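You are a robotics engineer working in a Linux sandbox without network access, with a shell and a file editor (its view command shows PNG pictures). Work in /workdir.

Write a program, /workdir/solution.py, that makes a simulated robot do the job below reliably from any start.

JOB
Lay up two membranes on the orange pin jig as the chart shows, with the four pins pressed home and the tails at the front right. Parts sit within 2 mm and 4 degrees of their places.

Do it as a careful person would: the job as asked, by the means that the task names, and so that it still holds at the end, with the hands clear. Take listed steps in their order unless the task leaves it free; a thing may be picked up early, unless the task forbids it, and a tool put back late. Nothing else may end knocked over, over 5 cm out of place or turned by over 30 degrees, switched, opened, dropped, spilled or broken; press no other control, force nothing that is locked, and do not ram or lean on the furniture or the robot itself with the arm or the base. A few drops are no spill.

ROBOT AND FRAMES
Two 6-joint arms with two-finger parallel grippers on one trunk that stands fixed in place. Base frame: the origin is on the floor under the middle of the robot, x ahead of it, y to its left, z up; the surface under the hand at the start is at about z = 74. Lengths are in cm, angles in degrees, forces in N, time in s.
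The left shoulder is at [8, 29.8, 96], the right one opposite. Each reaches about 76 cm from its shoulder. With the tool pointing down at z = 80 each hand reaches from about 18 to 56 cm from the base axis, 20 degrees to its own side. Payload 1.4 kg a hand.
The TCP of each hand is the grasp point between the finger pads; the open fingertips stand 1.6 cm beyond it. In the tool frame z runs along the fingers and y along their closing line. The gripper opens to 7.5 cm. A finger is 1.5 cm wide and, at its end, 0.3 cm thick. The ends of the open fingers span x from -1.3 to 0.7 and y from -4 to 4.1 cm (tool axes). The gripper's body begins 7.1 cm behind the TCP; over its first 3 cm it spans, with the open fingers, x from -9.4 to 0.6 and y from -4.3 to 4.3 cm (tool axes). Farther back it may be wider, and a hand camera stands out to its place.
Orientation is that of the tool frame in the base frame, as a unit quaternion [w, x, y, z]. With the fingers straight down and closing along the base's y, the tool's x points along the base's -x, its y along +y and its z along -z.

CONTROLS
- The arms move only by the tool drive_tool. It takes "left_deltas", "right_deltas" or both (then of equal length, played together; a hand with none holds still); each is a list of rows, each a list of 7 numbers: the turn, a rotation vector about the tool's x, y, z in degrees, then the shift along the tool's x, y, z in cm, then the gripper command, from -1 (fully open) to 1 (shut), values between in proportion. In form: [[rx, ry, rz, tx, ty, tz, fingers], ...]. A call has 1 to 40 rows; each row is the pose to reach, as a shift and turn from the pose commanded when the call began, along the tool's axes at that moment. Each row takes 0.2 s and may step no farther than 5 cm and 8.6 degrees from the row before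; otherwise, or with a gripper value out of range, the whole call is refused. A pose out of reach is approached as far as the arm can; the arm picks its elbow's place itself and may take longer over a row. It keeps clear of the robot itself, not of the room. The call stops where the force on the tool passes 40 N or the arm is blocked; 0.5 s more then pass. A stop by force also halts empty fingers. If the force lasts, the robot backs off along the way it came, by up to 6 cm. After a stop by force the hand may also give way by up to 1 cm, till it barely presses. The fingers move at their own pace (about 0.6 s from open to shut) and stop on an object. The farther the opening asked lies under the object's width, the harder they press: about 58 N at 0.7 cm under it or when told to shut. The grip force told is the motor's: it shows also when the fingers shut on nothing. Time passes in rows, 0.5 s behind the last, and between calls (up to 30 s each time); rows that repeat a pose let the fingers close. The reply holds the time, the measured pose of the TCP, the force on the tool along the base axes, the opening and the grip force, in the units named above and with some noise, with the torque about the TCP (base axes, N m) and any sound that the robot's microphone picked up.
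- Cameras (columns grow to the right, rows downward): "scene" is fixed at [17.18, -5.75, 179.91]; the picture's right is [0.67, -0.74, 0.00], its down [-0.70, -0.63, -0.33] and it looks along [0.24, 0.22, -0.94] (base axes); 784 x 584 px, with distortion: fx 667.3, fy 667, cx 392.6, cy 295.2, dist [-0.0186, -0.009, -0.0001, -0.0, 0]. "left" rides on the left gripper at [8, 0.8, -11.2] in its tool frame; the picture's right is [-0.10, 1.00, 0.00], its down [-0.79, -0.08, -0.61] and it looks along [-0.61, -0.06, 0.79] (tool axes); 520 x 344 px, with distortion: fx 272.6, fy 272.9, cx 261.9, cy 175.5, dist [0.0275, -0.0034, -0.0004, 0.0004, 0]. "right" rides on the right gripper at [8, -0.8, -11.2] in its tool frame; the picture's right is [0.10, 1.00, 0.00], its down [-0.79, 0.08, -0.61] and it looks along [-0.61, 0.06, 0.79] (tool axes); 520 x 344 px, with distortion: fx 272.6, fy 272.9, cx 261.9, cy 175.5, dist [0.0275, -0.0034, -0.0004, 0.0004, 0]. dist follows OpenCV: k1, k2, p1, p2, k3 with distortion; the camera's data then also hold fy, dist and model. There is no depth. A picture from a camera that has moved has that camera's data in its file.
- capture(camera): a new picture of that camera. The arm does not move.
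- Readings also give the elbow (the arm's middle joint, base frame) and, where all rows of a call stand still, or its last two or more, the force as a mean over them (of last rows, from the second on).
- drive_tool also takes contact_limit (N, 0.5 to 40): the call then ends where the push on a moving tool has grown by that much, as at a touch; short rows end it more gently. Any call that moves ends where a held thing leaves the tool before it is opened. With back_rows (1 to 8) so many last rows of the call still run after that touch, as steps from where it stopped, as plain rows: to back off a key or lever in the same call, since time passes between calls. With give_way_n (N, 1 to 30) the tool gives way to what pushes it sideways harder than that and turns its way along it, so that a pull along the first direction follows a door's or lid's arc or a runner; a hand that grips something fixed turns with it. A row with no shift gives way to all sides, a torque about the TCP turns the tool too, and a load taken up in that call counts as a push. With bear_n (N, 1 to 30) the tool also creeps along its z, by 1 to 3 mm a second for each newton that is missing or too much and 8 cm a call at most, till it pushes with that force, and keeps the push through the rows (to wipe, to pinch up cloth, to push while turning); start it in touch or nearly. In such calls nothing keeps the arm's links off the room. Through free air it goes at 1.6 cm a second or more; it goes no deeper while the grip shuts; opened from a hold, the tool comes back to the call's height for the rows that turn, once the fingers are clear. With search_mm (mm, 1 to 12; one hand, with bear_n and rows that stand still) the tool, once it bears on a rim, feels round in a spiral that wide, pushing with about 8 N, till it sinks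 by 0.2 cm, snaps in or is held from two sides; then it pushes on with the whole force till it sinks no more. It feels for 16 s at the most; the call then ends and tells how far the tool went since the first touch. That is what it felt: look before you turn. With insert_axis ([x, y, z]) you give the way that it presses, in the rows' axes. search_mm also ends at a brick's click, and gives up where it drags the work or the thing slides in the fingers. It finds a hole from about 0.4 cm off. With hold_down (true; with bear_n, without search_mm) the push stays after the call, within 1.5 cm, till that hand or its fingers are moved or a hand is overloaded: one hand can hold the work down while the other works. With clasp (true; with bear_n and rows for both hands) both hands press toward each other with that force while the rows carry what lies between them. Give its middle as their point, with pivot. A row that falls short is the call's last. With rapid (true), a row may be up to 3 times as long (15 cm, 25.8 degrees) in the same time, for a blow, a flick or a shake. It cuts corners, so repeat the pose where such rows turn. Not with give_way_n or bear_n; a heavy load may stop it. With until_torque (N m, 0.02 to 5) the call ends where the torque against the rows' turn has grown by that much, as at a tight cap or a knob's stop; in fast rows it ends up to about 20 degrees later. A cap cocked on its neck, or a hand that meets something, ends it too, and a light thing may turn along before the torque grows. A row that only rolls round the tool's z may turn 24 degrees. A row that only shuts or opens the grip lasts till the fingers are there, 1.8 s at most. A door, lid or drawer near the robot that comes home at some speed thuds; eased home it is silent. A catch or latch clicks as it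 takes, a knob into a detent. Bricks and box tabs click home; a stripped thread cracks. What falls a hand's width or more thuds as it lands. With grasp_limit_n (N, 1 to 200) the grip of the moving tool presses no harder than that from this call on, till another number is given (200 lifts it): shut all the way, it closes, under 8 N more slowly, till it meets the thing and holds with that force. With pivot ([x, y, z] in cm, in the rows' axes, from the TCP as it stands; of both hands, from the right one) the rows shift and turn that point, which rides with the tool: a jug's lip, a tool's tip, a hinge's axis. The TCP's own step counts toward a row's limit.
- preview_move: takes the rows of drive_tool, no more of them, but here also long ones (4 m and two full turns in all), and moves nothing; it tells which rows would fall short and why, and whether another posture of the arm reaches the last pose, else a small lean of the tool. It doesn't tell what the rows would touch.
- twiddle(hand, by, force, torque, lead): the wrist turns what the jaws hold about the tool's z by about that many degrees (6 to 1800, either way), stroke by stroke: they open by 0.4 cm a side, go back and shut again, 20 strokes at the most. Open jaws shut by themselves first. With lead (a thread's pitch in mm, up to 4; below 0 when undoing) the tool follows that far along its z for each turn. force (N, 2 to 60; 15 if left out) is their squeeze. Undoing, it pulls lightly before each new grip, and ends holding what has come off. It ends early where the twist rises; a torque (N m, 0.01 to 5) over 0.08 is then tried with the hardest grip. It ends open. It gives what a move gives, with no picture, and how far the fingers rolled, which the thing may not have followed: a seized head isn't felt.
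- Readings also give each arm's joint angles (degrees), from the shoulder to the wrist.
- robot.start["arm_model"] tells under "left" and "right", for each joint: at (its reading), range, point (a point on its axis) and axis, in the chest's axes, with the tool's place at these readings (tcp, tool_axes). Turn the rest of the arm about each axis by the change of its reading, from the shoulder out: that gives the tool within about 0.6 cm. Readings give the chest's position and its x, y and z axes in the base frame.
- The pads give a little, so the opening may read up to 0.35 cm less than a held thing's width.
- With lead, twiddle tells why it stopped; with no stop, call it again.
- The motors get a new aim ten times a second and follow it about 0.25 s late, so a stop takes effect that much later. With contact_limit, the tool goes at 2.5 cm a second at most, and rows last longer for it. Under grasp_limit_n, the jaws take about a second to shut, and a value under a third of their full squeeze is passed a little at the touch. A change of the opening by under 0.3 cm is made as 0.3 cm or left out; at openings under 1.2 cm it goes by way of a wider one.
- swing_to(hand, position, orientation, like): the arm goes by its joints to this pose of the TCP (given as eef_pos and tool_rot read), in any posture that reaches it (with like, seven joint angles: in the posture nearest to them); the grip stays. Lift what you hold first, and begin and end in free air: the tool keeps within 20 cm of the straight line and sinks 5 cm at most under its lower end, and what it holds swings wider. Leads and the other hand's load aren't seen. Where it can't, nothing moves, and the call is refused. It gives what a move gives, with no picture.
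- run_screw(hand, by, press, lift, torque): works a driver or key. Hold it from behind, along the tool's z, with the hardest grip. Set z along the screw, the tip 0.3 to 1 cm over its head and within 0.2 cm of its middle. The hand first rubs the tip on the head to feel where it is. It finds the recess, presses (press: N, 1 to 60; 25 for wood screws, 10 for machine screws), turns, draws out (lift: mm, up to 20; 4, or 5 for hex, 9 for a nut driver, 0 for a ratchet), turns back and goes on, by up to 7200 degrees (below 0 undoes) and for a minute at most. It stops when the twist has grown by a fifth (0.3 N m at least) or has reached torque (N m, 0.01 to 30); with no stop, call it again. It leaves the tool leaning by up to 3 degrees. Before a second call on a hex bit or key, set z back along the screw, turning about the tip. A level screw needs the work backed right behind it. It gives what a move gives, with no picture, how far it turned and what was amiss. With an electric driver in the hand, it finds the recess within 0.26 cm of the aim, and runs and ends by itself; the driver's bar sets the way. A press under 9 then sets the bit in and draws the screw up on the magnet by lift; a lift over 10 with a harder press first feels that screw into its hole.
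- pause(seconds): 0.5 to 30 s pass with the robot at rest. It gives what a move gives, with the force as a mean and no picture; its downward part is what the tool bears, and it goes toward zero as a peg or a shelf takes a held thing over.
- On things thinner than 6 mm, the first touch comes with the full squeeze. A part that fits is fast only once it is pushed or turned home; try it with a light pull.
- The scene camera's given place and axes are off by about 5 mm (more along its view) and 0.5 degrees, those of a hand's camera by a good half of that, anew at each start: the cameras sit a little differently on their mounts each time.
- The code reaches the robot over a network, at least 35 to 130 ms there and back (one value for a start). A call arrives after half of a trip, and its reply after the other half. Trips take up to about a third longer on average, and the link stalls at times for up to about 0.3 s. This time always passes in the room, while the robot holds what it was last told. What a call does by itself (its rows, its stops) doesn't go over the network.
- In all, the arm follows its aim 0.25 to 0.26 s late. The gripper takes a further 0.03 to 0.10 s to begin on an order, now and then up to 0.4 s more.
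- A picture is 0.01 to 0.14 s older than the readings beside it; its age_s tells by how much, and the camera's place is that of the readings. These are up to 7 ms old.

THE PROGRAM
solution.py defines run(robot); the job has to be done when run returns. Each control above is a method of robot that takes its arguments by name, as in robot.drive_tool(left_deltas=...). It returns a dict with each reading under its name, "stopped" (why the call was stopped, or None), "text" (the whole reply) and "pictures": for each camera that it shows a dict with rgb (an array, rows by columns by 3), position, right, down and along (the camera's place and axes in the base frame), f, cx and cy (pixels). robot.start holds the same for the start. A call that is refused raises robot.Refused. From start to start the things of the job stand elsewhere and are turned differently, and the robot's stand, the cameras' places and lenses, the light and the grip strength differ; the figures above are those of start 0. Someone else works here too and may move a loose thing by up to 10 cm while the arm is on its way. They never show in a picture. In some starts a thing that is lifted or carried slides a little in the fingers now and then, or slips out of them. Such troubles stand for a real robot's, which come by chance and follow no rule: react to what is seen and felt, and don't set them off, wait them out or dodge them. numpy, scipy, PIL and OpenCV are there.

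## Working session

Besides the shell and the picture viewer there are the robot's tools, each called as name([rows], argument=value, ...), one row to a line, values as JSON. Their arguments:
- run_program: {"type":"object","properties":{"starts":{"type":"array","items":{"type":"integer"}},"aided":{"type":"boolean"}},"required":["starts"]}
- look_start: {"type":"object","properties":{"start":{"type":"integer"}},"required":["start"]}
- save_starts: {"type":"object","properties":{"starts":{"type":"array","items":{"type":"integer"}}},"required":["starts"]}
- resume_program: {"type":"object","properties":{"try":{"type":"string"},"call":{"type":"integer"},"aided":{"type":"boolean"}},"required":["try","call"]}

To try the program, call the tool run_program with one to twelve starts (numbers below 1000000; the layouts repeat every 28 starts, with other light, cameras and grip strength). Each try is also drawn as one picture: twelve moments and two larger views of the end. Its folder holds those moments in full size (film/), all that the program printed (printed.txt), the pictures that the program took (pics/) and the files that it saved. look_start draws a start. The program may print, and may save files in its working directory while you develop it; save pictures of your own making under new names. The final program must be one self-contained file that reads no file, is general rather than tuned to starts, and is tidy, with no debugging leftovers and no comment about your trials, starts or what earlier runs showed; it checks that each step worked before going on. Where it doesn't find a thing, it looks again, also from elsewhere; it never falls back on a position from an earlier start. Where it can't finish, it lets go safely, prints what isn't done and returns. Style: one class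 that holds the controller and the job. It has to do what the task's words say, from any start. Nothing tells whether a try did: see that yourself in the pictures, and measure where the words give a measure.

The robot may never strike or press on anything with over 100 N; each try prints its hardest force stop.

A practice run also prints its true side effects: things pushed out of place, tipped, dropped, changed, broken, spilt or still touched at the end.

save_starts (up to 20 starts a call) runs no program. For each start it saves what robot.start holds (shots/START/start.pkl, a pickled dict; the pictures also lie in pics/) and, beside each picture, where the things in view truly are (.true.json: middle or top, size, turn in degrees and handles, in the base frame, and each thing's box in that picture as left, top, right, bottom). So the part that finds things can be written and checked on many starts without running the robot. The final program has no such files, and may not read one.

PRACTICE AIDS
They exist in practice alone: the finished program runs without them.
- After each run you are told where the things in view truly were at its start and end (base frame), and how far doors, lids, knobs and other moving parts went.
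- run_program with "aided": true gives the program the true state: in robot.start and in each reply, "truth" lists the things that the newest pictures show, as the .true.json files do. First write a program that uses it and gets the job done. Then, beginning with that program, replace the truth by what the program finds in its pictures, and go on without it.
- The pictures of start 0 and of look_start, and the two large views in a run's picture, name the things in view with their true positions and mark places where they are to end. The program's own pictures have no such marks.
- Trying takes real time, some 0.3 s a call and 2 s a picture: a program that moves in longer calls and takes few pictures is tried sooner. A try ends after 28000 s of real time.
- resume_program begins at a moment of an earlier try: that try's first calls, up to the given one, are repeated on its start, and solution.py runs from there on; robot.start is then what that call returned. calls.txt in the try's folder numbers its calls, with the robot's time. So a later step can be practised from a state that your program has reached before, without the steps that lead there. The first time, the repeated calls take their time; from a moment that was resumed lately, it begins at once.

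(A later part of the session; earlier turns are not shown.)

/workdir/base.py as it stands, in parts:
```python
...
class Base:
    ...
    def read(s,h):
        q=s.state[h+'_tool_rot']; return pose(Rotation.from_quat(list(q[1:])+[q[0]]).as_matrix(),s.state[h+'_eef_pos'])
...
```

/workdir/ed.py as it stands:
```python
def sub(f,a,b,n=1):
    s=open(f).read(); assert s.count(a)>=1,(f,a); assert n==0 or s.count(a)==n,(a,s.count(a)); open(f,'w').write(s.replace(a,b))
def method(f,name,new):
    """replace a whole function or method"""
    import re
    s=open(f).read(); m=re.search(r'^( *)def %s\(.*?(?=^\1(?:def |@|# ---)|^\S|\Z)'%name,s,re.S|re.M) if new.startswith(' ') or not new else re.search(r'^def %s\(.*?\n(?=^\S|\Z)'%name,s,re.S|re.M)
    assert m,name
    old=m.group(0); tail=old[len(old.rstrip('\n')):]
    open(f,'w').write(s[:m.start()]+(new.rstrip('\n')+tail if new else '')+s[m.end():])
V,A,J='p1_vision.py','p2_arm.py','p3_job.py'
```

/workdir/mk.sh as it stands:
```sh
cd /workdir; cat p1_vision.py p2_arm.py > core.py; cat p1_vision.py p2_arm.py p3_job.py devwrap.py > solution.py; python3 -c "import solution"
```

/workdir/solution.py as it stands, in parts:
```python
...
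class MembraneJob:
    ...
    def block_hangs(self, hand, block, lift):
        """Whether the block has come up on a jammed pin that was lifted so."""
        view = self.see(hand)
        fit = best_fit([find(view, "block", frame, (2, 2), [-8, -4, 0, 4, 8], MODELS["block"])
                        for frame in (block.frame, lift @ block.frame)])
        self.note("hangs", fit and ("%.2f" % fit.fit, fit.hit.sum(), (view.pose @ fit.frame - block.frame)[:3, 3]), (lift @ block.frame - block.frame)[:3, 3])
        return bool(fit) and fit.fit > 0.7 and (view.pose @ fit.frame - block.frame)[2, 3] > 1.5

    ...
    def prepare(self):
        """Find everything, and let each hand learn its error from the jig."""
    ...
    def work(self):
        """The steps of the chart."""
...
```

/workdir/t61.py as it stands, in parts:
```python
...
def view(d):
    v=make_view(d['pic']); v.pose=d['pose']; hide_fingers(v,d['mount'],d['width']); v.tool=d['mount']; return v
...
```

```bash
cd /workdir && sed -n 300,540p p1_vision.py; grep -l Hybrid *.py *.sh; tail -45 runs/071_start1052/solution.py 2>/dev/null; ls runs/071_start1052
```

```text
    return sample(view.rgb, pixels)[in_sight(view, pixels)] + 5


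def edge_matches(view, points, across, reach, signed):
    """For each edge point: its pixel, its normal, and how far along that the picture's edge lies."""
    pixels = project(view, points)
    steps = project(view, points + 0.05 * across[0]) - pixels
    tangent = project(view, points + 0.05 * across[1]) - pixels
    normal = tangent[:, ::-1] * (1, -1) / (norm(tangent, axis=1)[:, None] + 1e-9)
    per_cm = (steps * normal).sum(1) / 0.05
    normal *= np.sign(per_cm)[:, None]
    span = np.maximum(reach * abs(per_cm), 2.0)
    places = np.linspace(-1, 1, 25)
    line = pixels[:, None] + (span[:, None] * places)[..., None] * normal[:, None]
    right, down = (sample(gradient, line) for gradient in view.gradients)
    change = right * normal[:, :1, None] + down * normal[:, 1:, None]
    rise = np.sqrt((change ** 2).mean(-1)) * np.where(signed[:, None], np.sign(change @ BRIGHTNESS), 1)
    middle, steepest = rise[:, 1:-1], np.sqrt((right ** 2 + down ** 2).mean(-1))[:, 1:-1]
    peak = (middle >= rise[:, :-2]) & (middle > rise[:, 2:]) & (middle > 0.7 * steepest)
    merit = peak * np.sqrt(np.maximum(middle, 0)) * np.exp(-places[1:-1] ** 2)
    best, rows = merit.argmax(1), np.arange(len(points))
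    before, at, after = rise[rows, best], rise[rows, best + 1], rise[rows, best + 2]
    fine = (after - before) / np.maximum(2 * (2 * at - before - after), 1e-9)
    offset = (places[best + 1] + np.clip(fine, -0.5, 0.5) * (places[1] - places[0])) * span
    strength = np.where(peak[rows, best], at, 0)
    return pixels, normal, offset, strength, span


def track(view, frame, model, doubt=(1.5, 1.5, 5, 1, 1, 0.5), signed=True):
    """Fit a model's pose (in the camera's frame) to the edges near it.

    `doubt` tells how far the given pose may be off: three turns, then three shifts.  Unless
    `signed`, either side of an outline or dot may be the brighter one."""
    points, outward, groups = model[:, :3], np.c_[model[:, 3:5], np.zeros(len(model))], model[:, 5]
    sideways = np.cross([0, 0, 1], outward)
    stiffness = np.diag(1 / np.r_[np.radians(doubt[:3]), doubt[3:]] ** 2)
    signed = (groups == MARKS) | (signed & (groups != LAID))
    moved = np.zeros(6)
    for reach in (0.6, 0.4, 0.25, 0.15, 0.15):
        across = (outward @ frame[:3, :3].T, sideways @ frame[:3, :3].T)
        pixels, normal, offset, strength, span = edge_matches(view, apply(frame, points), across, reach, signed)
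        seen = in_sight(view, pixels)
        found = seen & (strength > 0.008)
        if found.sum() < 10:
            return None
        inside = apply(frame, points[found])
        pull = normal[found] * view.focal / inside[:, 2:]
        slope = np.c_[pull, -(pull * inside[:, :2]).sum(1) / inside[:, 2]] @ frame[:3, :3]
        jacobian = np.c_[np.cross(points[found], slope), slope]
        trust = np.clip(strength[found] / 0.03, 0, 1) / 0.5 ** 2
        step, weight = np.zeros(6), trust
        for softness in (0.8, 0.4, 0.25, 0.18):
            miss = offset[found] - jacobian @ step
            weight = trust / (1 + (miss / (softness * span[found])) ** 2) ** 2
            information = jacobian.T @ (weight[:, None] * jacobian)
            step = np.linalg.solve(information + stiffness, jacobian.T @ (weight * offset[found]) - stiffness @ moved)
        moved += step
        frame = frame @ pose(cv2.Rodrigues(step[:3])[0], step[3:])
    hit = found & (abs(offset) < 1.0)
    share = [hit[groups == group].sum() / max(1, seen[groups == group].sum()) for group in (OUTLINE, DOTS, MARKS, LAID)]
    worth = np.where(groups == MARKS, 2, 1)
    return SimpleNamespace(frame=frame, hit=hit, seen=seen, share=share, fit=hit.sum() / seen.sum(), shown=seen.mean(),
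                           score=float(worth @ (2.3 * hit - 1.3 * seen)))


def best_fit(fits):
    return max(filter(None, fits), key=lambda fit: fit.score, default=None)


def search(view, planes, kind, model, radius, yaws, signed, count=8, density=4):
    """The best few rough poses of a part in these planes, within `radius` (x, y) of their origins."""
    power = 1 if signed else 2          # as complex numbers, opposite gradients have the same square
    half = np.array(radius, float) + norm(model[:, :2], axis=1).max() + 1
    middle = np.round(half * density).astype(int)
    shape = [fft.next_fast_len(2 * n + 1) for n in middle[::-1]]
    low = middle - np.round(np.array(radius) * density).astype(int)
    window = (slice(low[1], 2 * middle[1] - low[1] + 1), slice(low[0], 2 * middle[0] - low[0] + 1))
    waves = np.add.outer(fft.fftfreq(shape[0]) ** 2, fft.fftfreq(shape[1]) ** 2)
    blur = np.exp(-2 * (np.pi * 0.7) ** 2 * waves).astype(np.float32) / len(model)
    templates = []
    for spin in np.exp(1j * np.radians(yaws)):
        places = (model[:, 0] + 1j * model[:, 1]) * spin * density
        template = np.zeros(shape, np.complex64)
        np.add.at(template, (np.round(places.imag).astype(int), np.round(places.real).astype(int)),
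                  ((model[:, 3] + 1j * model[:, 4]) * spin) ** power)
        templates.append(blur * np.conj(fft.fft2(template)))
    results = []
    for plane in planes:
        pixels = plane_pixels(view, plane, middle / density, 2 * density)
        grey = cv2.GaussianBlur(np.log(sample(view.grey, pixels) + 25), (0, 0), 1.2)[::2, ::2]
        field = (cv2.Sobel(grey, -1, 1, 0) + 1j * cv2.Sobel(grey, -1, 0, 1)) / 8
        field = field ** power / (abs(field) ** power + (0.03 / power) ** power) * in_sight(view, pixels[::2, ::2])
        spectrum = fft.fft2(field.astype(np.complex64), shape)
        scores = np.array([fft.ifft2(spectrum * template).real[window] for template in templates])
        for _ in range(2 * count):
            index, row, column = np.unravel_index(scores.argmax(), scores.shape)
            frame = plane @ level(*((low + (column, row) - middle) / density), 0, yaws[index])
            alike, gap = abs(wrap(np.array(yaws) - yaws[index])) < 15, density
            if kind_fits(view, frame, kind):
                results.append((float(scores[index, row, column]), frame))
            else:
                alike, gap = slice(None), 3 * density
            scores[alike, max(0, row - gap):row + gap + 1, max(0, column - gap):column + gap + 1] = -1
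    return [frame for _, frame in sorted(results, key=lambda result: -result[0])[:count + len(planes) // 3]]


def kind_fits(view, frame, kind):
    """Whether the colour of a fitted part is that of its kind; glare may whiten much of it."""
    if kind == "block":
        points = [(x, y, 0) for x in np.linspace(-6.4, 6.4, 9) for y in (-1.5, 1.5)]
    elif kind == "jig":
        points = [(x, y, 0) for x in np.linspace(-12, 12, 13) for y in (-8.3, 0, 8)]
    else:
        points = [(x, y, 0) for x in np.arange(-6.65, 7, 1.9) for y in (-2.45, -0.85, 0.85, 2.45)]
    red, green, blue = colours_at(view, frame, points).T
    if len(red) < 4:
        return False
    if kind == "jig":
        return np.mean((red > 1.25 * np.maximum(green, blue)) | (red > OVEREXPOSED)) > 0.3
    if kind == "block":
        return np.median(green / red) < 1.3 and np.median(red / blue) < 1.6 and np.median(green) > 80
    return (np.percentile(green ** 2 / (red * blue), 70) > 1.45) == (kind == "green")


def tail_tint(view, frame, kind):
    """How green the tail, or how blue the tab, of a film at this pose is; not a number where it can't be seen."""
    if kind == "white":
        return np.inf
    along = (11.7, 12.1, 12.5) if kind == "clear" else (9.5, 10.5, 11.5)
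    red, green, blue = colours_at(view, frame, [(x, y, 0) for x in along for y in (-2.2, -1.8, -1.3, -0.8)]).T
    return np.percentile(blue / green if kind == "clear" else green / red, 70) if len(red) > 6 else np.nan


def find(view, kind, near, radius, yaws, model, spread=0, steady=False, signed=True):
    """The best fit of a part within `radius` of a pose (base frame), or None.

    With a `spread`, planes that are tilted by so many degrees, and higher and lower ones, are tried too.
    `steady` tells that the pose stems from a picture taken close by, and deserves more trust.
    Unless `signed`, edges count whichever side is the brighter; then only a fit that scores well will do."""
    expected = inv(view.pose) @ near
    planes = [expected @ shift(z=1.4 * up) @ turn(spread * x, spread * y)
              for x, y, up in itertools.product((0, -1, 1) if spread else (0,), repeat=3)]
    lean, height = (spread, 1.5) if spread else (1.5, 0.3 if steady else 0.6)
    doubt, fits = (lean, lean, 8, 2, 2, height), []
    for frame in search(view, planes, kind, model, radius, yaws, signed) + [expected]:
        for edges in block_models(inv(frame)[:3, 3]) if kind == "block" else [model]:
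            fit = track(view, frame, edges, doubt, signed)
            fit = track(view, fit.frame, edges, doubt, signed) if fit and fit.fit > 0.3 else None
            if fit and kind_fits(view, fit.frame, kind) and (kind != "white" or fit.fit > WHITE_FIT):
                moved = inv(expected) @ fit.frame
                aside = norm(moved[:2, 3])
                fit.score -= (tilt_of(moved) / lean) ** 2 + (moved[2, 3] / height) ** 2 + 8 * (moved[0, 0] < 0)
                fit.score -= 4 * min(aside, 3) + 14 * steady * min(aside / 0.45, 1) ** 2
                fit.score -= 2.5 * spread * (kind not in LAYERS)        # the jig and the block lie level
                plausible = tilt_of(moved) < 8 + 2 * spread and tilt_of(view.pose @ fit.frame) < 33
                if plausible and (signed or fit.score > 40):
                    fits.append(fit)
    return best_fit(fits)


def find_fingers(view, width):
    """The tool's pose in the camera's frame, as the open fingers' outlines show it; or None."""
    tips, edges = apply(view.tool, (0, 0, 1.6)), []
    for side in (-1, 1):
        corners = apply(view.tool, FINGER * (1, side, 1) + (0, side * width / 2, 0))
        for start, end, count in zip(corners, corners[1:], (12, 3, 6, 10)):
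            along = end[:2] / end[2] - start[:2] / start[2]
            across = np.r_[side * along[::-1] * (1, -1) / norm(along), OUTLINE]
            points = start - tips + np.outer((np.arange(count) + 0.5) / count, end - start)
            edges.append(np.c_[points, np.tile(across, (count, 1))])
    fits = [track(view, shift(*tips) @ shift(x, y), np.vstack(edges), (0.3, 0.3, 0.5, 0.5, 0.5, 0.6), signed=False)
            for x in (0, -0.35, 0.35) for y in (0, -0.25, 0.25)]
    fit = best_fit(fits)
    return shift(*(fit.frame[:3, 3] - tips)) @ view.tool if fit and fit.fit > 0.7 else None


def unlike_ground(view):
    """For each pixel, from 0 to 1, how unlike the green table or orange jig around it is; thin lines don't count."""
    red, green, blue = np.moveaxis(np.log(cv2.GaussianBlur(view.rgb, (0, 0), 0.5) + 10), 2, 0)

    def rise(values, ground, usual):
        weight = np.float32(ground & (view.hidden == 0))
        total, count = (cv2.GaussianBlur(image, (0, 0), 16) for image in (weight * (values - usual), weight))
        return values - usual - total / (count + 0.001)

    jig, table = red - green > 0.25, red - green < -0.14
    unlike_table = np.maximum(rise(red, table, 4.0) / 0.7, rise(red - green, table, -0.4) / 0.18)
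    unlike_jig = np.minimum(rise(blue - red, jig, -1.1) / 0.23, 2.5 + 5 * rise(green, jig, 4.0))
    unlike = np.clip(np.minimum(unlike_jig, unlike_table), 0, 1)
    return cv2.morphologyEx(unlike, cv2.MORPH_OPEN, cv2.getStructuringElement(cv2.MORPH_ELLIPSE, (5, 5)))


def pin_scores(view, inner, outer, middles, axis):
    """How well pins at these middles, pointing along `axis`, fill the map `inner` and spare the map `outer`."""
    ray = middles - view.pose[:3, 3]
    ray /= norm(ray, axis=1)[:, None]
    side = np.cross(axis, ray)
    side /= norm(side, axis=1)[:, None] + 1e-9
    onward = np.cross(ray, side)
    heels = middles - 1.5 * axis - 0.4 * abs(ray @ axis)[:, None] * onward

    def mean(image, start, places):
        along, across, farther = np.array(places).T[..., None, None]
        pixels = project(view, apply(inv(view.pose), start + along * axis + across * side + farther * onward))
        return np.where(in_sight(view, pixels), sample(image, pixels), 0.3).mean(0)

    body = mean(inner, middles, [(along, across, 0) for along in (-1.4, -0.8, -0.1, 0.6) for across in (-0.3, 0, 0.3)]
                + [(1, 0, 0), (1.2, 0, 0), (1.4, 0, 0)])
    flanks = [mean(outer, middles, [(along, 0.58 * sign, 0) for along in (-1.4, -0.7, 0, 0.7)] + [(1.4, 0.4 * sign, 0)])
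              for sign in (-1, 1)]
    ends = mean(outer, heels, [(0, 0, -0.15), (0, 0, -0.35)]) + mean(outer, middles, [(1.5, 0, 0.2), (1.5, 0, 0.4)])
    return body - 0.6 * np.maximum(*flanks) - 0.25 * ends


def find_pins(view, spots, clutter):
    """The likeliest standing pin and fallen pin on a grid of spots: for each, how well it shows and its pose.

    A pin's frame lies on the ground under its middle; a fallen pin points along x.  `clutter` masks
    marks in the picture that are not to count against a pin beside them."""
    unlike = unlike_ground(view)
    inner, outer = (np.where(clutter, np.minimum(unlike, most), unlike) for most in (0.7, 0.2))
    fine = np.array(list(itertools.product(np.arange(-6, 7) / 20, np.arange(-6, 7) / 20, (0,))))

    def best(spots, yaws, height):
        axes = [turn(z=yaw)[:3, 0] for yaw in yaws] if len(yaws) > 1 else [np.array([0, 0, 1])]
        scores = np.array([pin_scores(view, inner, outer, spots + (0, 0, height), axis) for axis in axes])
        which, where = np.unravel_index(scores.argmax(), scores.shape)
        return scores.max(), level(*spots[where], yaws[which])

    found = {}
    for kind, height, yaws, turns in (("pin", 1.5, [0], [0]),
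                                      ("fallen", 0.4, range(0, 360, 12), np.r_[-8:9:2, 172:189:2])):
        pixels = project(view, apply(inv(view.pose), spots + (0, 0, 1.4 * height)))
        values = (sample(inner, pixels) * in_sight(view, pixels)).ravel()
        likely = np.argsort(-values)[:np.clip((values > 0.4).sum(), 1, 8000)]
        rough = best(spots.reshape(-1, 3)[likely], yaws, height)[1]
        found[kind] = best(rough[:3, 3] + fine, yaw_of(rough) + np.array(turns), height)
    score, frame = found["pin"]     # its foot mirrors the ground, so that it seems a little farther off than it is
    found["pin"] = score, shift(*(0.2 * (view.pose - frame)[:2, 3] / distance(view.pose, frame))) @ frame
    return found
        f=getattr(s.robot,name)
        def call(**k):
            r=f(**k); s.log.append((name,k,r))
            x=[l[:170] for l in r['text'].split('\n') if not l.startswith(('left_','right_','chest','t:','left j','right j','taken','stops so far','head pan'))]
            if x: print('   #',len(s.log)-1,name,x)
            return r
        return call
def _note(self,*a):
    print(len(self.robot.log)-1,*a,flush=True)
    self.robot.notes.append((len(self.robot.log)-1,a[0],[(h.error.copy(),h.load and (h.load.kind,h.load.frame.copy())) for h in self.hands],[(p.kind,p.frame.copy()) for p in getattr(self,'parts',[])],list(self.laid),[getattr(h,'mount',None) for h in self.hands]))
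< truncated lines 251-269 >
...++Pr/YuSuyW4Q6M+wcvf38xXz1afdfHp63maMgd3eG0VYsiGSq0eN229rdY3QsKAUtAko5nFAI/OCjj4WtgFBEpMKZsUXIQAoC6UFFRzOV3D0rYGbaZiaoHInKN3aXGcBCLrtLqFxaEEFFJJBLYEQgXpbKsaidi4Jta+KMMOw9EJdS84KpQMUl1FpnCHmINOfYXZ22AcakXR0erBPUAYbC3UXlEjpOhYi7IZCIQqFLNDMRIOnwUNBGOjqe2xxe7ve7COwGvP/BBz/44Y/ee/+94vWrV+f9PHcRilCr+96Lzo2o2N3u9xN2HLoQned9a9v78/31q1e75+X++vl+fw6hPc+i3UwsilrjrN2F6LI6McgMRUUh257Pz4DoWEtCOnPcKsa33/6aoNY6Ax7H0S56O46ods/23JnjuD2c51kxjjqK0AY1jrKbDiImkNhlYSgUHAtwDISKKByPw602IDqccc5OsBqnAjExArvAaA+IiIBAasUbXUi8UCioqG27W81MXISoLUdBJ0CI2kFnWiJFrQCxAh2IJaAN8IGgktndGZwZbVEX5NcKnRj06emtp9t89tnP23Pkcu62HceBbQHj7C6RzDjKpi6BgOJMW7tqIAaR8aAORCg4FO3qqDysD0Ocu5IaKAgIqMTuAsdxEMseM9jJ89M39zd+8tH3fvs933o+uZfQZRRCivLF8bXvfPCbn3z4ow/e/d57737w2ec//+//8Gf/8LO//OzlT9dXxyFKRUXbKGMbCRL3+/n8+j68+OH3fvw7P/zxT//1n//sr//ksy9/erxYbgsbq4522XUOwn3i+cXLf+XVz/H1Ew0o44ViC9LDuHh4QBTjJR5m3I1CNmaGEhwJcOTi+x98hARqIBAB5TgIbjvHoO1SQMWl5jjUbWWILURF2zWWBGXmOM+dQwIKVAIqAgq5tKuCgscRUWqb48zRngnBpnKRtuCYcSxqQcdjZnfPXcWAiQBngFpgQAeIHmCUcESKrWOmkMSMB3ebIRCpBXGkUIEt5Zjjfp5yCQcYH6BtZSp8AyIQsaLdwHG4SHiep7K7Skhseztu3/r2dz755HtPTy/u9+fLLrj0cBwHcT/PeKiTatvaDRqtzvPcbffcOvd+Pp/3+3O05z4/P2976b7Asm1AEY3ubqETQRQRznE4HHPcnp6K5+dXe57btgFeZqjDmWOcy80RfXp6oraIGavjOM5zd8+ZQYpCIC4zxkMhNAxetnhDbVOjmUPYPQEd5dw9d8WH0TaMN2IUHzBiW522UYdtWy4qWNR5zKEEFQhUgM7uQjMqaFstGDhObA86xXF4eJx7Ll1Gwd0UMYoIlRmhlpqZkA2EELWoREcI6IF4kMZBzvNExWpuR+EuGog8iJTOAdyeXrz91tufffbz16++GhMDamYczz3JGYgSm+PgsqvD0LlAMMdBtZsCooAcY7FtIIIzEymdOR7HoVZzTJvIQx7KSAhaEQQiOhpLKrSee7z64Adv/9Yffuv2ztmc0ZKhtAvoEX7t9u5vfvf3f/TJH37rvd+4zVsvn7/44vWnf/fPf/5n//0/ffnq58dBQg86hXAcx3k/S+K80yndvvn1D3//R3/09a+9+1//8k/+7qd/fs5X83QywBoBhULjwY7ni+cvjq8+7fzysCcWsQJ8YGO01uMYJT1GCnRquShQjYaVRDiCggL6/ocfqgVOwa4KYoK6BTrQgwpuOzzMGPQwx8zWsuMIlYpEe54qeEHanLGALWpmCgi6jMcWogMJOPxaXCoejhmgqCW8jIE8RD5MJULECpuKVOAoQgldCJBhvLRgIoEBASrtph7HtP2KDshDhTojsLuFMheNUKDdonIUL11gJApaBrmMbYzneYJcJCGMs73N8fG3vv3Rxx/PcTy/ft12AQJpxl0ids/O7lssERJanbvn/dwWOc9z9zyf77vt7v28A3vueb8fx+BAx+12nif4dLuh2w7jTG/MGCrEvJG0W+2exsJxHLdjqN1S0hHZkoyWRITmOLqcC2wb+TBcQlou0nIZxxln2yICDgeIHIndbdNBom1NZ8bRgHI7q3F4Q1GXRItkAKltCUewGlwWUIkKdAaKtkbeUKTVSYXaCLxUghq0G8xM20VBh9ndAh25RI7jFO1uHTOxzrQVKvKwGxeRSzE6w24lYswx57mIXIJBC+KiBzC329tvv/361auvvvqizoEKEVDwDbxAMcdUgwFyGQ0EFFKLgYWRmXHm3IWGCY45YitjYwbnoJDdnTlGkaAaeUNAvGzLBjLunmrbct7n1bvfnd/+4+98/YNpzt31sHOhQAX3zJ7eefrgNz/+8R/89h+/fr7/06d/98v7v/7ss7//9LO/v+/L48YcR7Wb8aD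jVBvdmd567+vf+ui9Tz5+75PvfPz9X3zx8z//m//0Tz//yy+ef7q8ZHAYBOIhcWfOW69efPmzXn/mnC/kkPYMKcUZM6BtjgMQPUYQNnZPZ9RRYYNQAnrwEGgbx/c//JBLjBNuKTPD2C7Q5hvQ7gIzA10ItAJER50toZbwMCjo4XCytmDmaNehEGdEdxcYRMXaJZXC0dldOp2pxocIFPbcLjDKOI6yu6CDCCKDC7VQgVKOwpbxIEQJqTO2XRgvaJsjIYEztjnuLvgr7TJDqecuBCjiOAjaG8QoUkA6amxbOlq0Oe6eMZFYm8hFetjdF2+9/cFHH37j3W+0ez9P3tjdwXwgdk9gz3PPc9ug3TmOtm3bLsi+8fz6+X4+BKPjUB7HPHh7up3nQsfcdsNQkbio2yoiEAWFgLRdZkaoHMWgNxit3UBFhJhpM2Zm2XNPL+hYmchDG5UzB4Q6nucOartcZtxdkF8T2x7GAaEBJYqLxOU4DqCi1HOXi8glAocC1N1VnGl3SUatgGAEhHTUdgN129phPKYSKGQ3kpEuKCIoBfEwsOTDKOeebccc3K3M+QAAIABJREFUCMilKMdiwYLUtJCQQscAlQiELmpR4GWIGA/ffuvtt148vfzyi1fPL4d+BaGiwxvjMTNOEc1YVAqizhwV0C6xbHui4G2OLeRhm2MuQJctaM9Q6YFgZip1zz2OeXp6Cgh1xvN+f/ny5f35fm73PYHdPbvz4v7J7773k//tB1/7YPJ+ds6458LqBMKu7NzOr//Wd//dT37vf/2bv/ur//a3//nVfn765clr7TiOuR3nee59gXEYzJk5i/t88+sf/d5v/vsffvfH73/jO+DL1198+su///O//ZO/+Lv/9NXzL2IZBpTdknL25vOLl//Kq5/D84uj2y4jKGNFCAq6NU6FjDNQLAGCM+rAWeJlS9vNmZFzl/TDj769nYTYAEPLjFBLAako0UUHZHfFmYlASw0DCgKRX4tIZGSLxtldJhkRmpndRQfx4dxzN0icEQZqN51xZPR+rg5ZC8QlZeaILoTosKGMRy0PBYXiyIPttusMWBFzjLQbbzjyhlBA4yCgUoCZIvYGyoY4om4iGv2Keptjgdg90Zkh6vRh9tKi28KY2m6ZGNKKQfD2197+5je+cbvd7vdzd0FKQclaROe8n9TJya4OcJ4bqcDM7J4XGOeoIGC0qBx/pYDU3SCUfACkTQM3HKXdBGeA3XxgW3BGluo8TwfwOI5zt93aYw5wy1G8bBu1K4PQHsct2j1luIgoMu2iUoFcrBz3XHUcZakNAhUdBQP33KgYB6hGnNm4SLvnjGVFqOMku4taiE4PKxaIitSiZp1hZc0biRi17a6OMzxEgG20HkflyF7CC//TzBQgDxGOuzEOtLs8qEDlhYdixpmD2t1ABXZTPA4yRnzx1lvvfP3tr7784vn1V7XQBbYtEJ0HkWQ6ZioQmTm6EAHteb56/eo8z63dFcc5z7vHjLP14sVbt2N22121eH716mzVtt2AOY5zVwJux+3td76+7T6f0Th77qtXL3fP8GEmnIO337v98A8+/q0/+vbxjee8L3ceapcAg7L77Z3jgz/47f/wyXd+80/+y//9t//8Z3u8nKdlVpwZ8dyTQHSMrZnZ7f56OZ+++96PfvKj//DD3/jdT//1p5999ekXz5/+j3/5i3/49K9en7/EZkbZbXe9dHg+7ZdPX366+9WT5+2Y2xYw4xal7qKpKBFRMjMWUDROUB3HsSVCkSLDpdDCDz76FrSbCuFQjMLuyq8J1TgBEiHDqJVjG6ks7C4whsooXTCixGiUiFBCm2PaC+OotWeoEDheuBTROOyqQLI1GA/qee6MyDHHeZ6i4+76BhVQW87cjknYNtqtxbndjqBdlSACTEdR2y0gdGZIhXImajcwotTwAdRYHhRhN+SYI+jfeEGJEW27bLsFjENUDDLt8iu6u8fteHp68daLF+Oc57kV3I7ZIjBQqDZqITGojvHFi7fUrfPc8zxnBtxWRMA2XLAW5CIEhfLgXDA4W4ht4bgNQQiJXCQv596jmQEJKlYHpaJSaotmjhmBrYgS25RUHlQQUoFKLdoYVC4RbTscoxVCCy6MFOpIWAGRWEEzg1NJXAJ5iOKiAksXK/CCmWGs/JutxttygmzqzIDbHbyQ284IIsfM2YptLFmtM0ILM0Ym6eC0S864rRhFqLhvjOIb4AwVD5IOlZzniuMAgRoDXm5PT1//2ttfffnLV69+CdueJLR7nuee5xlW557jMbK78XC73d56663ofr/vNni/Pz+f92OO47g5PiClQvdz53ZcqJmBqXa3drfhIugxqIUeM8dxVPfzVEQu8qCgGDjuvP7gk7d/9O+//Y3v3njx2lnE6LKBxe3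42rtvffTB1777w09+PDN/+pf/7z/9/K/u/JLbiYCaWC0XR8Qt8TzPl1+9vr/y42/84D/85H9//70P/vOf/8d/+tnfnPPlq/sXz33lnBEPApU4vdivnr76Gc+fO/uWOyID4UzFJbYUdWaodoEAJRQctV1gjolLF2JmEAIcJ/KDjz4uEtut8UAcyGq0N5SAQAcWkHGsjcoLItWyMspuvoG0qbvncRwUUWQzU2jqbpaOunuiqHAuM8zYsrvB4QMXifZsZipEB6LAmdmWguHSOo6zhVTAMQMUFVaQx3Fsu9uMD6SOs0Sp53nqUCjkHJWRcQkKjR0PQkHijQBnvJznQiqO0MMio2DkG+dWS6BFFxDUSoWWgHGA23HMHBVeEHYjPBS51MLuSrtEM/P222+/8+675/3+/Px8bnuuBhTOVOemwgrFYIq0SeJlC5xjovv9rg4sqMNE2wozRxcQdxeaY0BhnN0T2S0YDXYTZsQZoM5KBIUgtnVGEottj+NW23JJ3mgcYGv3BMaj3RmdaZexqB0fxjkLEkKFENAt6pjhwSWBOIsa2QrEC1AhhHpotAXEthwOIyRszRi2J4gSl+OYtkJJ3pCCznNRRwOHgpSQoMU5jtsWu1GkFhAxM8k4tPFGgIAUICyF4zhAUDiHOjMvXjyd5/2Lz35xns97nsUc0u72gBSix8xwKfTpdpvbgbRb3o6jOosuzDGjo2Cd1bk5I2LjtAnM7C5wjEV5WZKHmSF2z2VnRgSVCgzkDX0+Xz692w9+8tF3f++9F99cj3uliO3iwLz3zrd+74f/y3ff+6133/7w5asv/+HTv/67f/mzf/7Xv3l9fokFCnHugujYOBXr8/N+9eXrg7d+9L2f/Ph3//0//svf/39/8f98ef90nu5MuNhFh4hahmOeX7z67Hj5M86Xx80X47F7Os7Fozp3a1XochxHG+AFl9h1BqcCBGeAdqNjBiUY20Rn/Ob7H8142bY65oYsp9iGDBdBpJBUmDrBGYoiGCnUWme2zvMUZ1SKSzUzYtvZCRzHAUKQM5NbChG/tjWjQ0uhjBOxqUBtPlSiI1SwAYEiclHHPdfLKKgF9CugjrDsbsoxszXOMXM/T4WEknHEWsewhx1H2g2tnblxsRl3A9qUmYOHzl2VixqOFFps58zI7J5dkIyUFHDbQi6RM4PbHlo4czjbBta5G40jLrUhYrsLxzHffO+9d77+zqvXr8/n53PbLksiM7PVAtapbmvOMQghv9LuFnMc/JtYcFRmCTN0znMRtU1BCUHY0hZakEulHs6WIgQFpBIFBsyMsNvuOXNExLmrgKMzh7rteZ67OdYec9SCc4xOu0IiVjNGhVB4ge3BX8FthZk5tzYErR0dKSOkbZyIN7oAcRkhbk+3WhDa3eJBEblYEZiOui09gHOMcdbMSMW5K2o4OhVFaDPH2fKgpkOd51k5ijZRNgygRikhFMjMISJPL9568fT0+eefvX75FYU4jkMgl2KUBzMgGEQduURQSwiVM8BtZmt31Qp03HaYaiQnokZRIuQilFIsCxyOumeQGiBEpS4nt/sH3//aD//o4/e/99TtNSYEQpf1xfHuJx/+zm9//w/fe+fDz7742RevP/30s3/4+3/5q5evP89VwO0NmguSYKfs8eTX333rw9/6/o+/+d77//nP/+Nf/+N/Oedzb/c55BKxOuqW67Ev9sunL3/W8+fDeTvmqW1bZ44ZFTzPpZ0RrRRy/LXzPLd1RqbdYJzjmKDQRsGloI2aOfzoO9+/n8/t2aKMM8dE7UZtwswRFZfaYw61XUadkd0gwnELmJnoPJeaGdpERhF7Y0sdBTNBp2V3FRyMEisF0RGLLizLxdEBDBwIUSKjIlDkIl7YTVBmBqj4NXcDZmY5W7BxiBkLKpKJFJ02RKUiFBy5VKixgIxWICA5RxtstaE4DoKOlRgbEvdzKWfQWiEQqS3k4ljs7kgLLTJzbKsj9G9ExjYGa7fg7be+9tHHHx8zry/Pr8/d4iIqFRi0IXN43u9wzIiIQC3QphaXOYZCisBSGWSAtqVxIkqtDMZKSrcLokKJwbYKAaK2QDUzxYNstTkS42zrDKw5xxTU7uJlYrvsgseMMy2RImx5GVE2UNtd0rGSi1CkFsUIursCIhM4tEHitoBOpVLqxozSOEu1befujHMcbQ8ECoUXHhwBR2IjEAylcIS4JFABc0xbhCIqWSs4jorVUmfRcRyOBTHjRhuOhd6eXtyebs+vX718+dXeT95QLjOzJc5M0BaLmpEKOIrneQK+sSUCM/YGD5GOETFzALvLQ8DMVDpgBF0oHVQgdheVUJRLKHUy59N7/MZPPvz+739wfP0577BbOKLr3m/vf+27v/uDP5rmf/zTX3/x+mev++XL15+f3Ge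EwEJBBAIk3acPvvHt3/jW73z8/m+8/87Hv3z1xV//w5/93T//159+/rfP+xWzIAU5FqR749XT61/My1/I69vBDQ+2KBmldMBqBKVQyhkiahfQudTuph63I2xXQcSEaGFz8P/4P/+vX3z+8y8+/+xnn/7s1cuvXr9+dcyMImobcsyxe6rAlsqvOcqDtcDMnHuSM0ZtmDNsCJmNU1EqUIBObDpBMWOlgPEQCaNigeyenTkyQjogBortSc1xBBUkpgaEiog8BIQKbUQz8/83BS9Lmh3WgZ3X2iezCgAvAEESDDIoin2R2GqFPfP7eeihBy1PpaHsd/FUbUWLakVTvONeKBQy8z97+WRRjvD39YwRQoUAFWjbmnFm9tyTjmMGA5QtGIfWsWiXsYBGQYjwMGGhAGco0XGLcAx2OzdDQc7bGc6gVlyECCFipIgCYXedUdiCQvEZhbpbe77z7ns//OhHuz09PT49Pj7dnirnoMAZgW3Bcard1YkQHUie7aYG7Q6DzDF7buRbkEylhFAgVArJGBnPpOKZbBh6u52KsHHMQUWXY6YiHc6eiRTODCpwnosSx+EWzoHR7kZycWbaMBBqU+fuAHYjld2TmhlEOHcVEhERIdgYAnIqqE04juPcVcCKgoDEmBm0koplieO4qwhHh3FqZdTA0UCRniEKM1N5TLujgdouvhWRI88sIHXGUUBn2z2DPAakdlN6xnaBbY47R/Dhm6+fHh9RcsYZq93VUc7zxJkRFLeO42i3QglHhdjirWBIJy5tHgfq7oJEuypSoXJRA7sAgQgiCoG71c5xzEhEu+ss97fv/dl7f/7XP/juR3fz4nZ223bmKLvN7MsffvBn//6nf/HJpx//y6//n4decXfDnXE0AvmT0dqzwI6D+++8+8OfffSXP//JL+7v3/nqzRdfPXzym09++c+//oev3nzukRTPBGJPp5e3V8c3n7Jv7tx7GRSakRBj8TJbe+5xHO2igJeKipmBRovkokMpgbABgQNl5P/6v/3vr1598erLL3/329+9/urL3//h95998vFXr16de2sZPY5Ra0fBELtwyUutDkKou6eI1CKVSoLYbscxBOUoIlujuwE+Q2d3E+VZtM2MA7sx2J6nDL4FjKDyVm21eiBxyUCLSzCKtDszlI4a/Yla+KxdRjE21JFoc0w6NzlmdIiAGHFsO4NypAJhlItsReMECnFR2wRnEmPb81yUeKbtGc4ItARMIAWIM9budlHBC+1uwTFHdJmxmjmgPfdb3/72h9///u08Hx8fnx4fb7dzd52Ri38CFWCtGtQCMweXQoqAUCls5mirRRKT4plIoUbUjDpbUiACXUgkgtotYSR0RjzPU52xoFU3Lg6dIZdxoi1idGa23TrmAPe8ITpidBkFgkgUUkHs2QKRb1WgMjMUoAaVdNnQmXF30VExUHpLLmIyd/d3PdvxACJwDoeL6Iwzc+45DrAxCpWwYsQlQEQRgkqNSGikAsGZOXchKlBnpgL2PAGPAbm0Mrt7tqPFW6IyX3/9+unpaZhAcewtHWF3nXEkKNERCMQugFTC0iDhcMwE516Yi0LPsN0ZZo4uSAEjl4QEIrGAFGd6S52x2C3SmtvL9/3pf/rwJ3/5/vHOefIIDSN377344Dvv/OD77//kh9/70a9+88+/+sN/+/r2mccT5jG7KxwzBTrjeS6lx663b5bz5c8++sv/+PO/evX61e8/+dc3T5+9fvjsyzcf33yERi7tjpPT7fDh5ZtPu70+fLxv1fEZYiJEG+Ocu2x3x3G2vtWmFego2jZDGz5j4yJQI9E2ykzl3/zt39fueXt4eLg9Pv7297/7w+9+++nHnzx88/Vvf/PbTz/7+LzdzvMEhHg2x7AphYgEM0dtm6KD7J6AgLb5jI1RoV01HQ2iPZsRiIACUSEvEZeIS0h7HHdgLeAIVlAwoNOF1FIuXbg4mEB5YRCklC0qwJkRENhdiovMcXQ2x1S7y0XGQSHyUgsUHiPWIoIFqGkFbBwiMojFtscxW8TWboWyBSjOCEUblYyjXFqi0T03ahR3F9Jp9+44trhUoJ573t/dffj9H7z33ruPj48Pj4+323me225EzBxqMBoBtSoZl+KiBAJxcSQuiUIXWhKH4SLFeZ7qjJBOpVQIGdAzQIz/n+Iyim3KM4WICEX3XEnQY1sIfAud8zydOWRLRyEKhxlbgUzHiGZG7ELiDPgsGIi8YDBjQMk4BOLd3VHBOMyMjm0XGUcGtxg9dyvHYc5zMUToXJztVLcISMcLbM9EpUB2ExRnas9zdWJFCa12U2eGwPbci46jUlCUM7spGHjZ3ULeyu3Zw+PjeVviEmXFqDNtlIoibSIKAWqhoAQE6GwrHDPVbqASz5SiXWRmwIpnVoIj0AZ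EQDDiHF12lZkpIv7E5eXThz9978//+off/eGLjofY4uX9t372o7/4+Y9/8f63PhrnD5/+5le//8d//eMvH86v4nTYLbo77oB2Z6YoDu9uj33z5vby+M4v/t3//OH3fvDLf/mv//rHXz712uPWEa6gxhIyNfP04vGL+eZzebif7jYOB1CCIsK3EOg80UAZBwJ2Q2uPOXZRh+ZuzttZIOIMSVHMjLqbf/O3f4/OALLtbp2PDw/ffPPml//0T7/77W++/OLzTz755Ksvv/zq9VePDw+Ul3E0klF5KzN8NrFRQYHUHDN67ipyESqeKbGb4EwEEXihYIbdMbJCgdqZwWk3OGa21dG2BsUtCIeYi2wrnBvDOGIBjSbEFkQ4gIJaQgSkMrbNTG0Eko4QReBAIBd3OBC1PyF1HPVsCzcHFAKBGTeg29O5IAoJFemMVlsEchHG2S3WUdxCCYhyRpyRqM7NUdj25f2LD3/ww+M4nh4eHp8eb+fezpP2gjPHIbZBDkQgclEpEGPJAkJHN7SZIbbaDbzgHAMBt9tCKjbOblARHA62G1ALVoCOuht0US6Ol/EgIMYZ0RbhGIEQIY9jauc4wBkdhWOmnFFkVMhqRqAYJxC2jnFwjsmKy4y7SyISGlAySG0bUlyU3XWcmQoii3Ydgd2FUGK77Gix585YQfFMDCUwltplxnGiPYMcYLat9TjYKEAHIyKgUosKrJ2RS+7t9DAaJ7qM04VLYlnt7tPj0y7bgpGyu8cMyEUqtI1yBt09jxmwomYmZYMCZWscdXdLIXZmxOgiOnOeJ2+NgxIOFFrt7igKiUElqFxmFGHZk6d3Ppj/+D/9+Gd/9aN557Y93vbWeXznxff//Md/8ZMf/fzh4eHTV7//7NVvfv3H//7m8RWzsXRhZgBHoWjn4P7gnYN333/vo//w81+8ev35P/zy//7s9W+4e2puM2IEKlQ03u7Pr+/efNp+/eKOd8wtJSAKzLeqwVJKLpXgjAJuCTNTEQJjNbgEjEIbwcyhyPg3f/v3qaQWM3OM53kiTw+Pjw8Pn3/+2R9//4fPv/j0j3/8w+efffbll1+8+uKLb968Oc8bMDPHcbDUOgSEykUQg0BExlqFJM5dxEtGSCEgc4yRVHuuDjRKjCa7W80calwylj3mqLaEmaNSwTYPhUjYDYHG0dk91YCoHEChDdEBKiiYERVHqyVqPMQI2oKZkS4LgiPOtIsixUUpzttNcGaOiUSUiC1u5wI+A6fdaByiVi0YR2cOCtg98TLHcVTAeMEZGUcKDJSZ2fb+7sV3v/Pd87w9PDzcnp5uu7fbjdjCZ4xGuyJSOXMch7rnSQXI7hYzokJxUbcVK8Jj2HWmEs5ddHcrFVCB8U8GGWdGZLzMcdz5VsCGqDMex91xHG0zznGox90BjDozGs5Fgd1NBpFLu2pxdxxR4VhQPuN2nuJl2z3Xt7DLnrU7hxHJ7rYb0QUQozYhaLcCMt4aLS572yi6zICyBBWBUsqlQrzgFsVFzt2WmTnGqO1PELVaEAjBmZEiaaut1MLaCO5mgvM8HSGoIHw223IRUtjd2+283c5C57YnZDmKOCrt1i7tzjjHnLvHCLMtyL9RuqhRyygQdKFBx0uhgrfzHLkIOD6DQIpawrGQxQl8logDW3Tx9MX5k//w/f/8v/z8ez9+z7unZfeW5/233/3eh9/76JNPPv70i98/3L76+vEV3paNLLSamWMMNjh99/47H33vZz/44KcffOujb7/37V//4V/++2/+4Y+v/seb25fwhGhgCtjMHn1z/+YzvvmsY9+9n5dtZ3vMLBGIFygu42zLRQhiNHIOIBJHtzUUZvbcmYmomcHOM7yMNHPn//F3/2dRu6E4CpWDeNmzPc/Hx4cvvvj8q1dffPrpp19+/vknn3z861/96tWrV2/evNk9lcsxilvqzNAzLkqNFyqHEthz0ZkpoAitRp2h3VAE4pkUhwZbIgYqRBGpo0Q1M0siSkSFpvbWXLi4Ns4W22XGLbqgHscRtV2Q4xiQVLa9SDrjOEe17YyOxla74CgaCMnuijMS53nq+AwHIqWWYICZQdqO4wjIQ6MLODr3B+gojtbyzMvuAnKpGWF0d1mOu8v9cXec5/nixYv7u/uHx28e3jzcztu5e56rhDKYSuyeUNAWHMfBVosWyG5Be5sZdDwqoO3+xT0+O+5m8DiOu7u7cRznOHYLjrkcEHB/f+/MIHJ/f393THp/fz8zd8fdzPgWl8qKmSG2RtrQdqPRQIx/02WfIUVb7dnKxcpg6LKJ0XbCKHue556DaLW1u7WOg9Dt6ay2HUXPPUlpoc2h7UJCyJJACLuLFITDxdxqi/ACpLZb4KhUpJznApXiKBeLCnZmynZRuQgd41m7tc/OPQUSCmd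EHYjj7ii67FIo6FhLkOienef5dLuBM7NtW63KxRlld0GoLUaDCoQ8pssmVnMcSAusb/UWz5wB3A1UdptxZqotwgtmYK1i4EjFmjI6TkAoXdjT23sfHn/+1x/96N995+69nWNlDu+P4+U7L999eHjz+PTNbZ9ObrB77m51HsdRQbspW3vjjpc//sG///lPfvHDD378+PTw5ZtPPn39u//xu3/8+IvfLI8QEowH4M7cXnzzOd98Bg8vp3s92qJRNKAACQcFRAQx2hQoRyQw+f8UTjRjdXgEwrmbXEZnxv/yd39PtBs4I3+SWsizpahddvdc5csvPvvlP/3TF59/8eWrLz//7NNPP/n4zZs3jw/fdJ6AGhVeaI5pa5sxCsgZgQ21XYSYmVhwdxEdQBKhEFDYQiGYESGKTDRmpgvsriNvzUhCyw6jEsilQmesdptxd9U9O45DpaK2mWEkpajdhMC3uFipc7gbIIjxbxIddpGLcDt3fDZjPCsi5J2X79zdv3B05rxtLcmzAkoUPKa6u7v37hDYFR0fHx+/+eYBlu22W0BKm/r++x+8++57M8d53o67Y/Cbh28eHh+fHh9ve+6ZGojbHjMoRDFzd/dihKhevHgxl+NwBri/v4cux3F4HMaeezgv33tnjkN8+c6Lu7v7Ge9fvLg/7o67u+O4o7Ze3L84ZpBzzxIjYkXw3Bu4u6KE7hm155ltgQ57Frvngu157inPdISNc8/OM96qLZbYpN1qdwcdt7hU0J9syu7JJbYtqm0DQtpdwqFoywpj23Ds2bbheGkXopw5z4XCGdttUYFKiotCXOKie24b4shbtbXO0a4YOAoVCc0c0GV3Dz3r8elpb+e55+4pXqo55u7ufo5Rx0FrUYEC8dJWG1Hs2Xnu097I0Wg3whFra1OYGd3tIqABpRzHsT0jqNBRjATHdrmoCOxGoTO2AeOgSyPgloC268ifRIWIiiMko9ZGZ6cvb9/7s3d++lcfvPjuuT5C4+AxM8ccjjNzHHM55k7G8dLt3DZqu912t/OJ99/98Gc//stvv/f+r3/7q9dPnz/uqy/ffPLm8ZVHSoUSMkcvztfH64/39mpmXx7cF448a0sFFWppPApFu4gol0BmhlCexXbBwfEZHB5b28l6QZZmxv/yd/8XhIllu5CIxoK7S9GzmfEyAvt02/N88+brf/31r/7bP/7X3//+t5/88eOvXn3ZnjhIrTqOo7l7HjPbksAcA567aK0kowOL7m0xR2fELYm4VDPCBIHC7sy0ORSFFC7IJbWYGbY5XAJ3T8M5BnbXY7yMlHmeN2cE54DagF3mEBlnO6GW0WJBCQ6mi1joHALiLhHFRR0F47K7yszgIFttyIwvX76LHsfx7nvvPT09ff36686Nnp5uuyfhjAbc3b/48Hsfchx7u523G7Wdr758/fr1V3PMSMDMoRVRvXz3vePuYDuO+w++98H9/d3Xr18/PT09Pj48Pj2dZzOD7YIczoxouy/fefejH350f3+/e84c333/g7u74/7F/f39i2Pu3vvWe3N3V/vi/p6ZQ2+Pt3COAdqNQAwQzw0CuqAQeznPHZ+h53mjC9AFrG07bye1oe2e2/LMc9ddZ85LZzEze+44dNnd2+1coOiyG+HQFrunMMcdbEt0cWS7nSdRjUDnbtFl96zz3LtjlD3Xw906mxECdrc491Tb5eJg4haFdi4SBS4qbVoZaERRyNwNy257LjqHInKeqxHnJuAlLEa0gDBiVz1vt6en8+npcWs3YcZkZu6Ou/sXL4TjOMDaG0mcAV6G3S2GiXZ7uu15njiwt9sJDYeCVHvuzBzHUZ3nqaMtoAOEHsLZOXNEz0A9kilsc+iZhKWAHqOAbTMu1AoLg0bkuFS2KxzHMTPRQNZyidBzbx1P7/7IWYdeAAAAgUlEQVSAn/7n99//ybHzsHvqUGukeMzgyOhBzjh3dxPQi/v7+7uX93f3M3d29+Luve9+6wdfv379q9/888O+OvlmuTk5IIGIdHp3vnzzGW8+gceXd93L6ASUeu6OOkNti84MAUXFcczdMbdzi4sjrQhCcER16jgI4wS1NnMMUiH/L1vGC4LBTk7dAAAAAElFTkSuQmCClQsAAAAAAAAAlHSUYnVzdYeUZS4='))
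for n,k,r in OLD:
    for p in r.get('pictures',{}).values(): p['rgb']=cv2.imdecode(p['rgb'],-1)
class Hybrid:
    def __init__(s,robot): s.robot=robot; s.Refused=robot.Refused; s.start=OLD[0][2]; s.i=0
    def __getattr__(s,name):
        def call(**k):
            s.i+=1
            if s.i<len(OLD):
                assert OLD[s.i][0]==name,(s.i,name); return OLD[s.i][2]
            PEN[0]=2.5
            return getattr(s.robot,name)(**k)
        return call
_h=MembraneJob.block_hangs
MembraneJob.block_hangs=lambda self,*a: PEN[0] and _h(self,*a)
_run=run
def run(robot): _run(Hybrid(robot))
calls.txt
film
film.png
log2.pkl
out.txt
pics
printed.txt
solution.py
```

```bash
cd /workdir && diff <(cut -c1-200 runs/071_start1052/solution.py) <(cut -c1-200 solution.py); sed -n 1,200p runs/071_start1052/out.txt | awk '$1>=44 && $1<=60' | cut -c1-220
```

```text
453c453
<                 fit.score -= PEN[0] * spread * (kind not in LAYERS)        # the jig and the block lie level
---
>                 fit.score -= 2.5 * spread * (kind not in LAYERS)        # the jig and the block lie level
1947,1970d1946
< def work(self):
<     self.prepare()
<     for index in range(4): self.set_pin(index)
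< MembraneJob.work=work
< 
< import base64
< PEN=[0]
< OLD=pickle.loads(base64.b64decode(b'gASVzhAAAAAAAABdlCiMBXN0YXJ0lH2UfZQojAdzdG9wcGVklE6MBHRleHSUWMkCAAB0OiAwLjAKbGVmdF9lZWZfcG9zOiBbMjkuNywgMTUuNDMsIDEwMS4yNV0KbGVmdF90b29sX3JvdDogWzAuMDAzLCAwLjAwMywg
< for n,k,r in OLD:
<     for p in r.get('pictures',{}).values(): p['rgb']=cv2.imdecode(p['rgb'],-1)
< class Hybrid:
<     def __init__(s,robot): s.robot=robot; s.Refused=robot.Refused; s.start=OLD[0][2]; s.i=0
<     def __getattr__(s,name):
<         def call(**k):
<             s.i+=1
<             if s.i<len(OLD):
<                 assert OLD[s.i][0]==name,(s.i,name); return OLD[s.i][2]
<             PEN[0]=2.5
<             return getattr(s.robot,name)(**k)
<         return call
< _h=MembraneJob.block_hangs
< MembraneJob.block_hangs=lambda self,*a: PEN[0] and _h(self,*a)
< _run=run
< def run(robot): _run(Hybrid(robot))
45 measure left block fit 0.87 n 52 [0.92 0.56 0.   0.  ] tilt 1.8 d [0. 0. 0.] moved [ 0.08 -0.    0.  ] 0.2 at [22.91  9.48 75.2 ] -84
45 pin [0.22 0.06 3.14] [-0.17  0.01 -0.99] 0.65
47 hangs ('0.62', np.int64(35), array([-0.07,  2.82,  1.06])) [-0.22  0.13  2.14]
50 measure failed by tilt left jig 0.7083333333333334 13.405094243144228
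53 measure failed by tilt left jig 0.8160919540229885 13.671498865683445
55 measure failed by tilt left jig 0.8783382789317508 13.366027259927797
57 set down [39.74 10.4  76.25] [0. 0. 1.] [-0.8, 0.7, 7.9] [0.09, 0.0, 0.03]
```

```bash
cd /workdir && python3 - <<'E'
from ed import *
sub(J, '''        return bool(fit) and fit.fit > 0.7 and (view.pose @ fit.frame - block.frame)[2, 3] > 1.5''',
'''        return bool(fit) and fit.fit > 0.5 and (view.pose @ fit.frame - block.frame)[2, 3] > 0.7''')
E
sh mk.sh; python3 - <<'E'
old=open('/workdir/runs/071_start1052/solution.py').read()
tail=old[old.index('def work(self):\n    self.prepare()'):]
new=open('/workdir/solution.py').read().replace('fit.score -= 2.5 * spread','fit.score -= PEN[0] * spread')
open('/workdir/solution.py','w').write(new+'\n'+tail)
E
grep -h hangs runs/069*/out.txt runs/070*/out.txt | cut -c1-150; cat runs/071_start1052/calls.txt | sed -n 1,3p; ls runs/071_start1052/pics | head -3
```

```text
30 hangs ('0.32', np.int64(36), array([ 0.13, -0.37,  0.22]))
61 hangs ('0.22', np.int64(24), array([ 0.1 ,  0.74, -0.31]))
92 hangs ('0.27', np.int64(31), array([-0.09,  0.56, -0.18]))
121 hangs ('0.38', np.int64(44), array([ 0.09, -1.25,  1.27]))
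20 hangs ('0.43', np.int64(29), array([ 0.35, -0.15,  0.58]))
46 hangs ('0.70', np.int64(53), array([-0.46,  0.03,  0.01]))
76 hangs ('1.00', np.int64(72), array([-0.06, -0.12, -2.19]))
100 hangs ('0.70', np.int64(53), array([-0.71, -0.37,  0.97]))
23 hangs ('0.57', np.int64(58), array([0.56, 0.34, 0.8 ]))
47 hangs ('0.23', np.int64(24), array([ 0.12, -0.08,  0.14]))
73 hangs ('0.49', np.int64(47), array([-0.35,  0.65,  0.49]))
113 hangs ('0.44', np.int64(31), array([-0.14,  0.67,  1.12]))
20 hangs ('0.96', np.int64(77), array([ 0.04, -0.05,  0.09])) [0.05 0.07 2.46]
48 hangs ('0.95', np.int64(63), array([-0.07, -0.03,  0.02])) [-0.2  -0.03  2.41]
72 hangs ('1.00', np.int64(73), array([-0.1 , -0.05,  0.08])) [-0.16  0.1   2.31]
98 hangs ('0.99', np.int64(92), array([-0.03,  0.01,  0.09])) [-0.02  0.01  2.43]
1 2.5 s drive_tool
2 5.5 s drive_tool
3 5.6 s capture
055_left.json
055_left.png
058_left.json
```

resume_program(try="068_start1052", call=45, aided=true)

```text
start 1052: the program ran to its end; ended at 176 s after 86 calls; force stops 0; side effects: none; picture: runs/072_start1052/film.png
truly, at the start (base frame, cm): pin jig middle [38.5, 9.0, 74.6], turned -90.0 degrees; clear keypad film middle [21.9, 37.1, 76.0], turned -96.0 degrees; green keypad film middle [30.9, 36.2, 76.0], turned -96.0 degrees; white spacer film middle [40.0, 37.2, 76.0], turned -96.0 degrees; white spacer film middle [24.1, -20.8, 76.0], turned -71.0 degrees; clear keypad film middle [33.2, -19.7, 76.0], turned -71.0 degrees; green keypad film middle [41.7, -16.8, 76.0], turned -71.0 degrees; register pin middle [22.2, 14.7, 75.7], turned -85.0 degrees; register pin middle [22.5, 11.3, 75.7], turned -85.0 degrees; register pin middle [22.8, 7.9, 75.7], turned -85.0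 degrees; register pin middle [23.1, 4.5, 75.7], turned -85.0 degrees; film rest middle [32.6, -17.9, 75.0], turned -71.0 degrees; pin block middle [22.7, 9.6, 74.6], turned -85.0 degrees; film rest middle [31.1, 38.1, 75.0], turned -96.0 degrees; lay-up chart middle [60.8, 15.3, 87.3], turned -90.0 degrees
truly, at the end (base frame, cm): pin jig middle [38.5, 9.0, 74.6], turned -90.0 degrees; clear keypad film middle [21.9, 37.1, 76.0], turned -96.0 degrees; green keypad film middle [30.9, 36.2, 76.0], turned -96.0 degrees; white spacer film middle [40.0, 37.2, 76.0], turned -96.0 degrees; white spacer film middle [24.1, -20.8, 76.0], turned -71.0 degrees; clear keypad film middle [33.2, -19.7, 76.0], turned -71.0 degrees; green keypad film middle [41.7, -16.8, 76.0], turned -71.0 degrees; register pin middle [35.6, 2.3, 75.7], turned -83.0 degrees; register pin middle [44.0, 2.3, 75.7], turned -39.0 degrees; film rest middle [31.1, 38.1, 75.0], turned -96.0 degrees; film rest middle [32.6, -17.9, 75.0], turned -71.0 degrees; pin block middle [22.7, 9.5, 74.6], turned -84.0 degrees; digital scale middle [54.8, -75.0, 96.9], turned -90.0 degrees
Not done: green films to lay: 2; white films to lay: 2; clear films to lay: 2
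```

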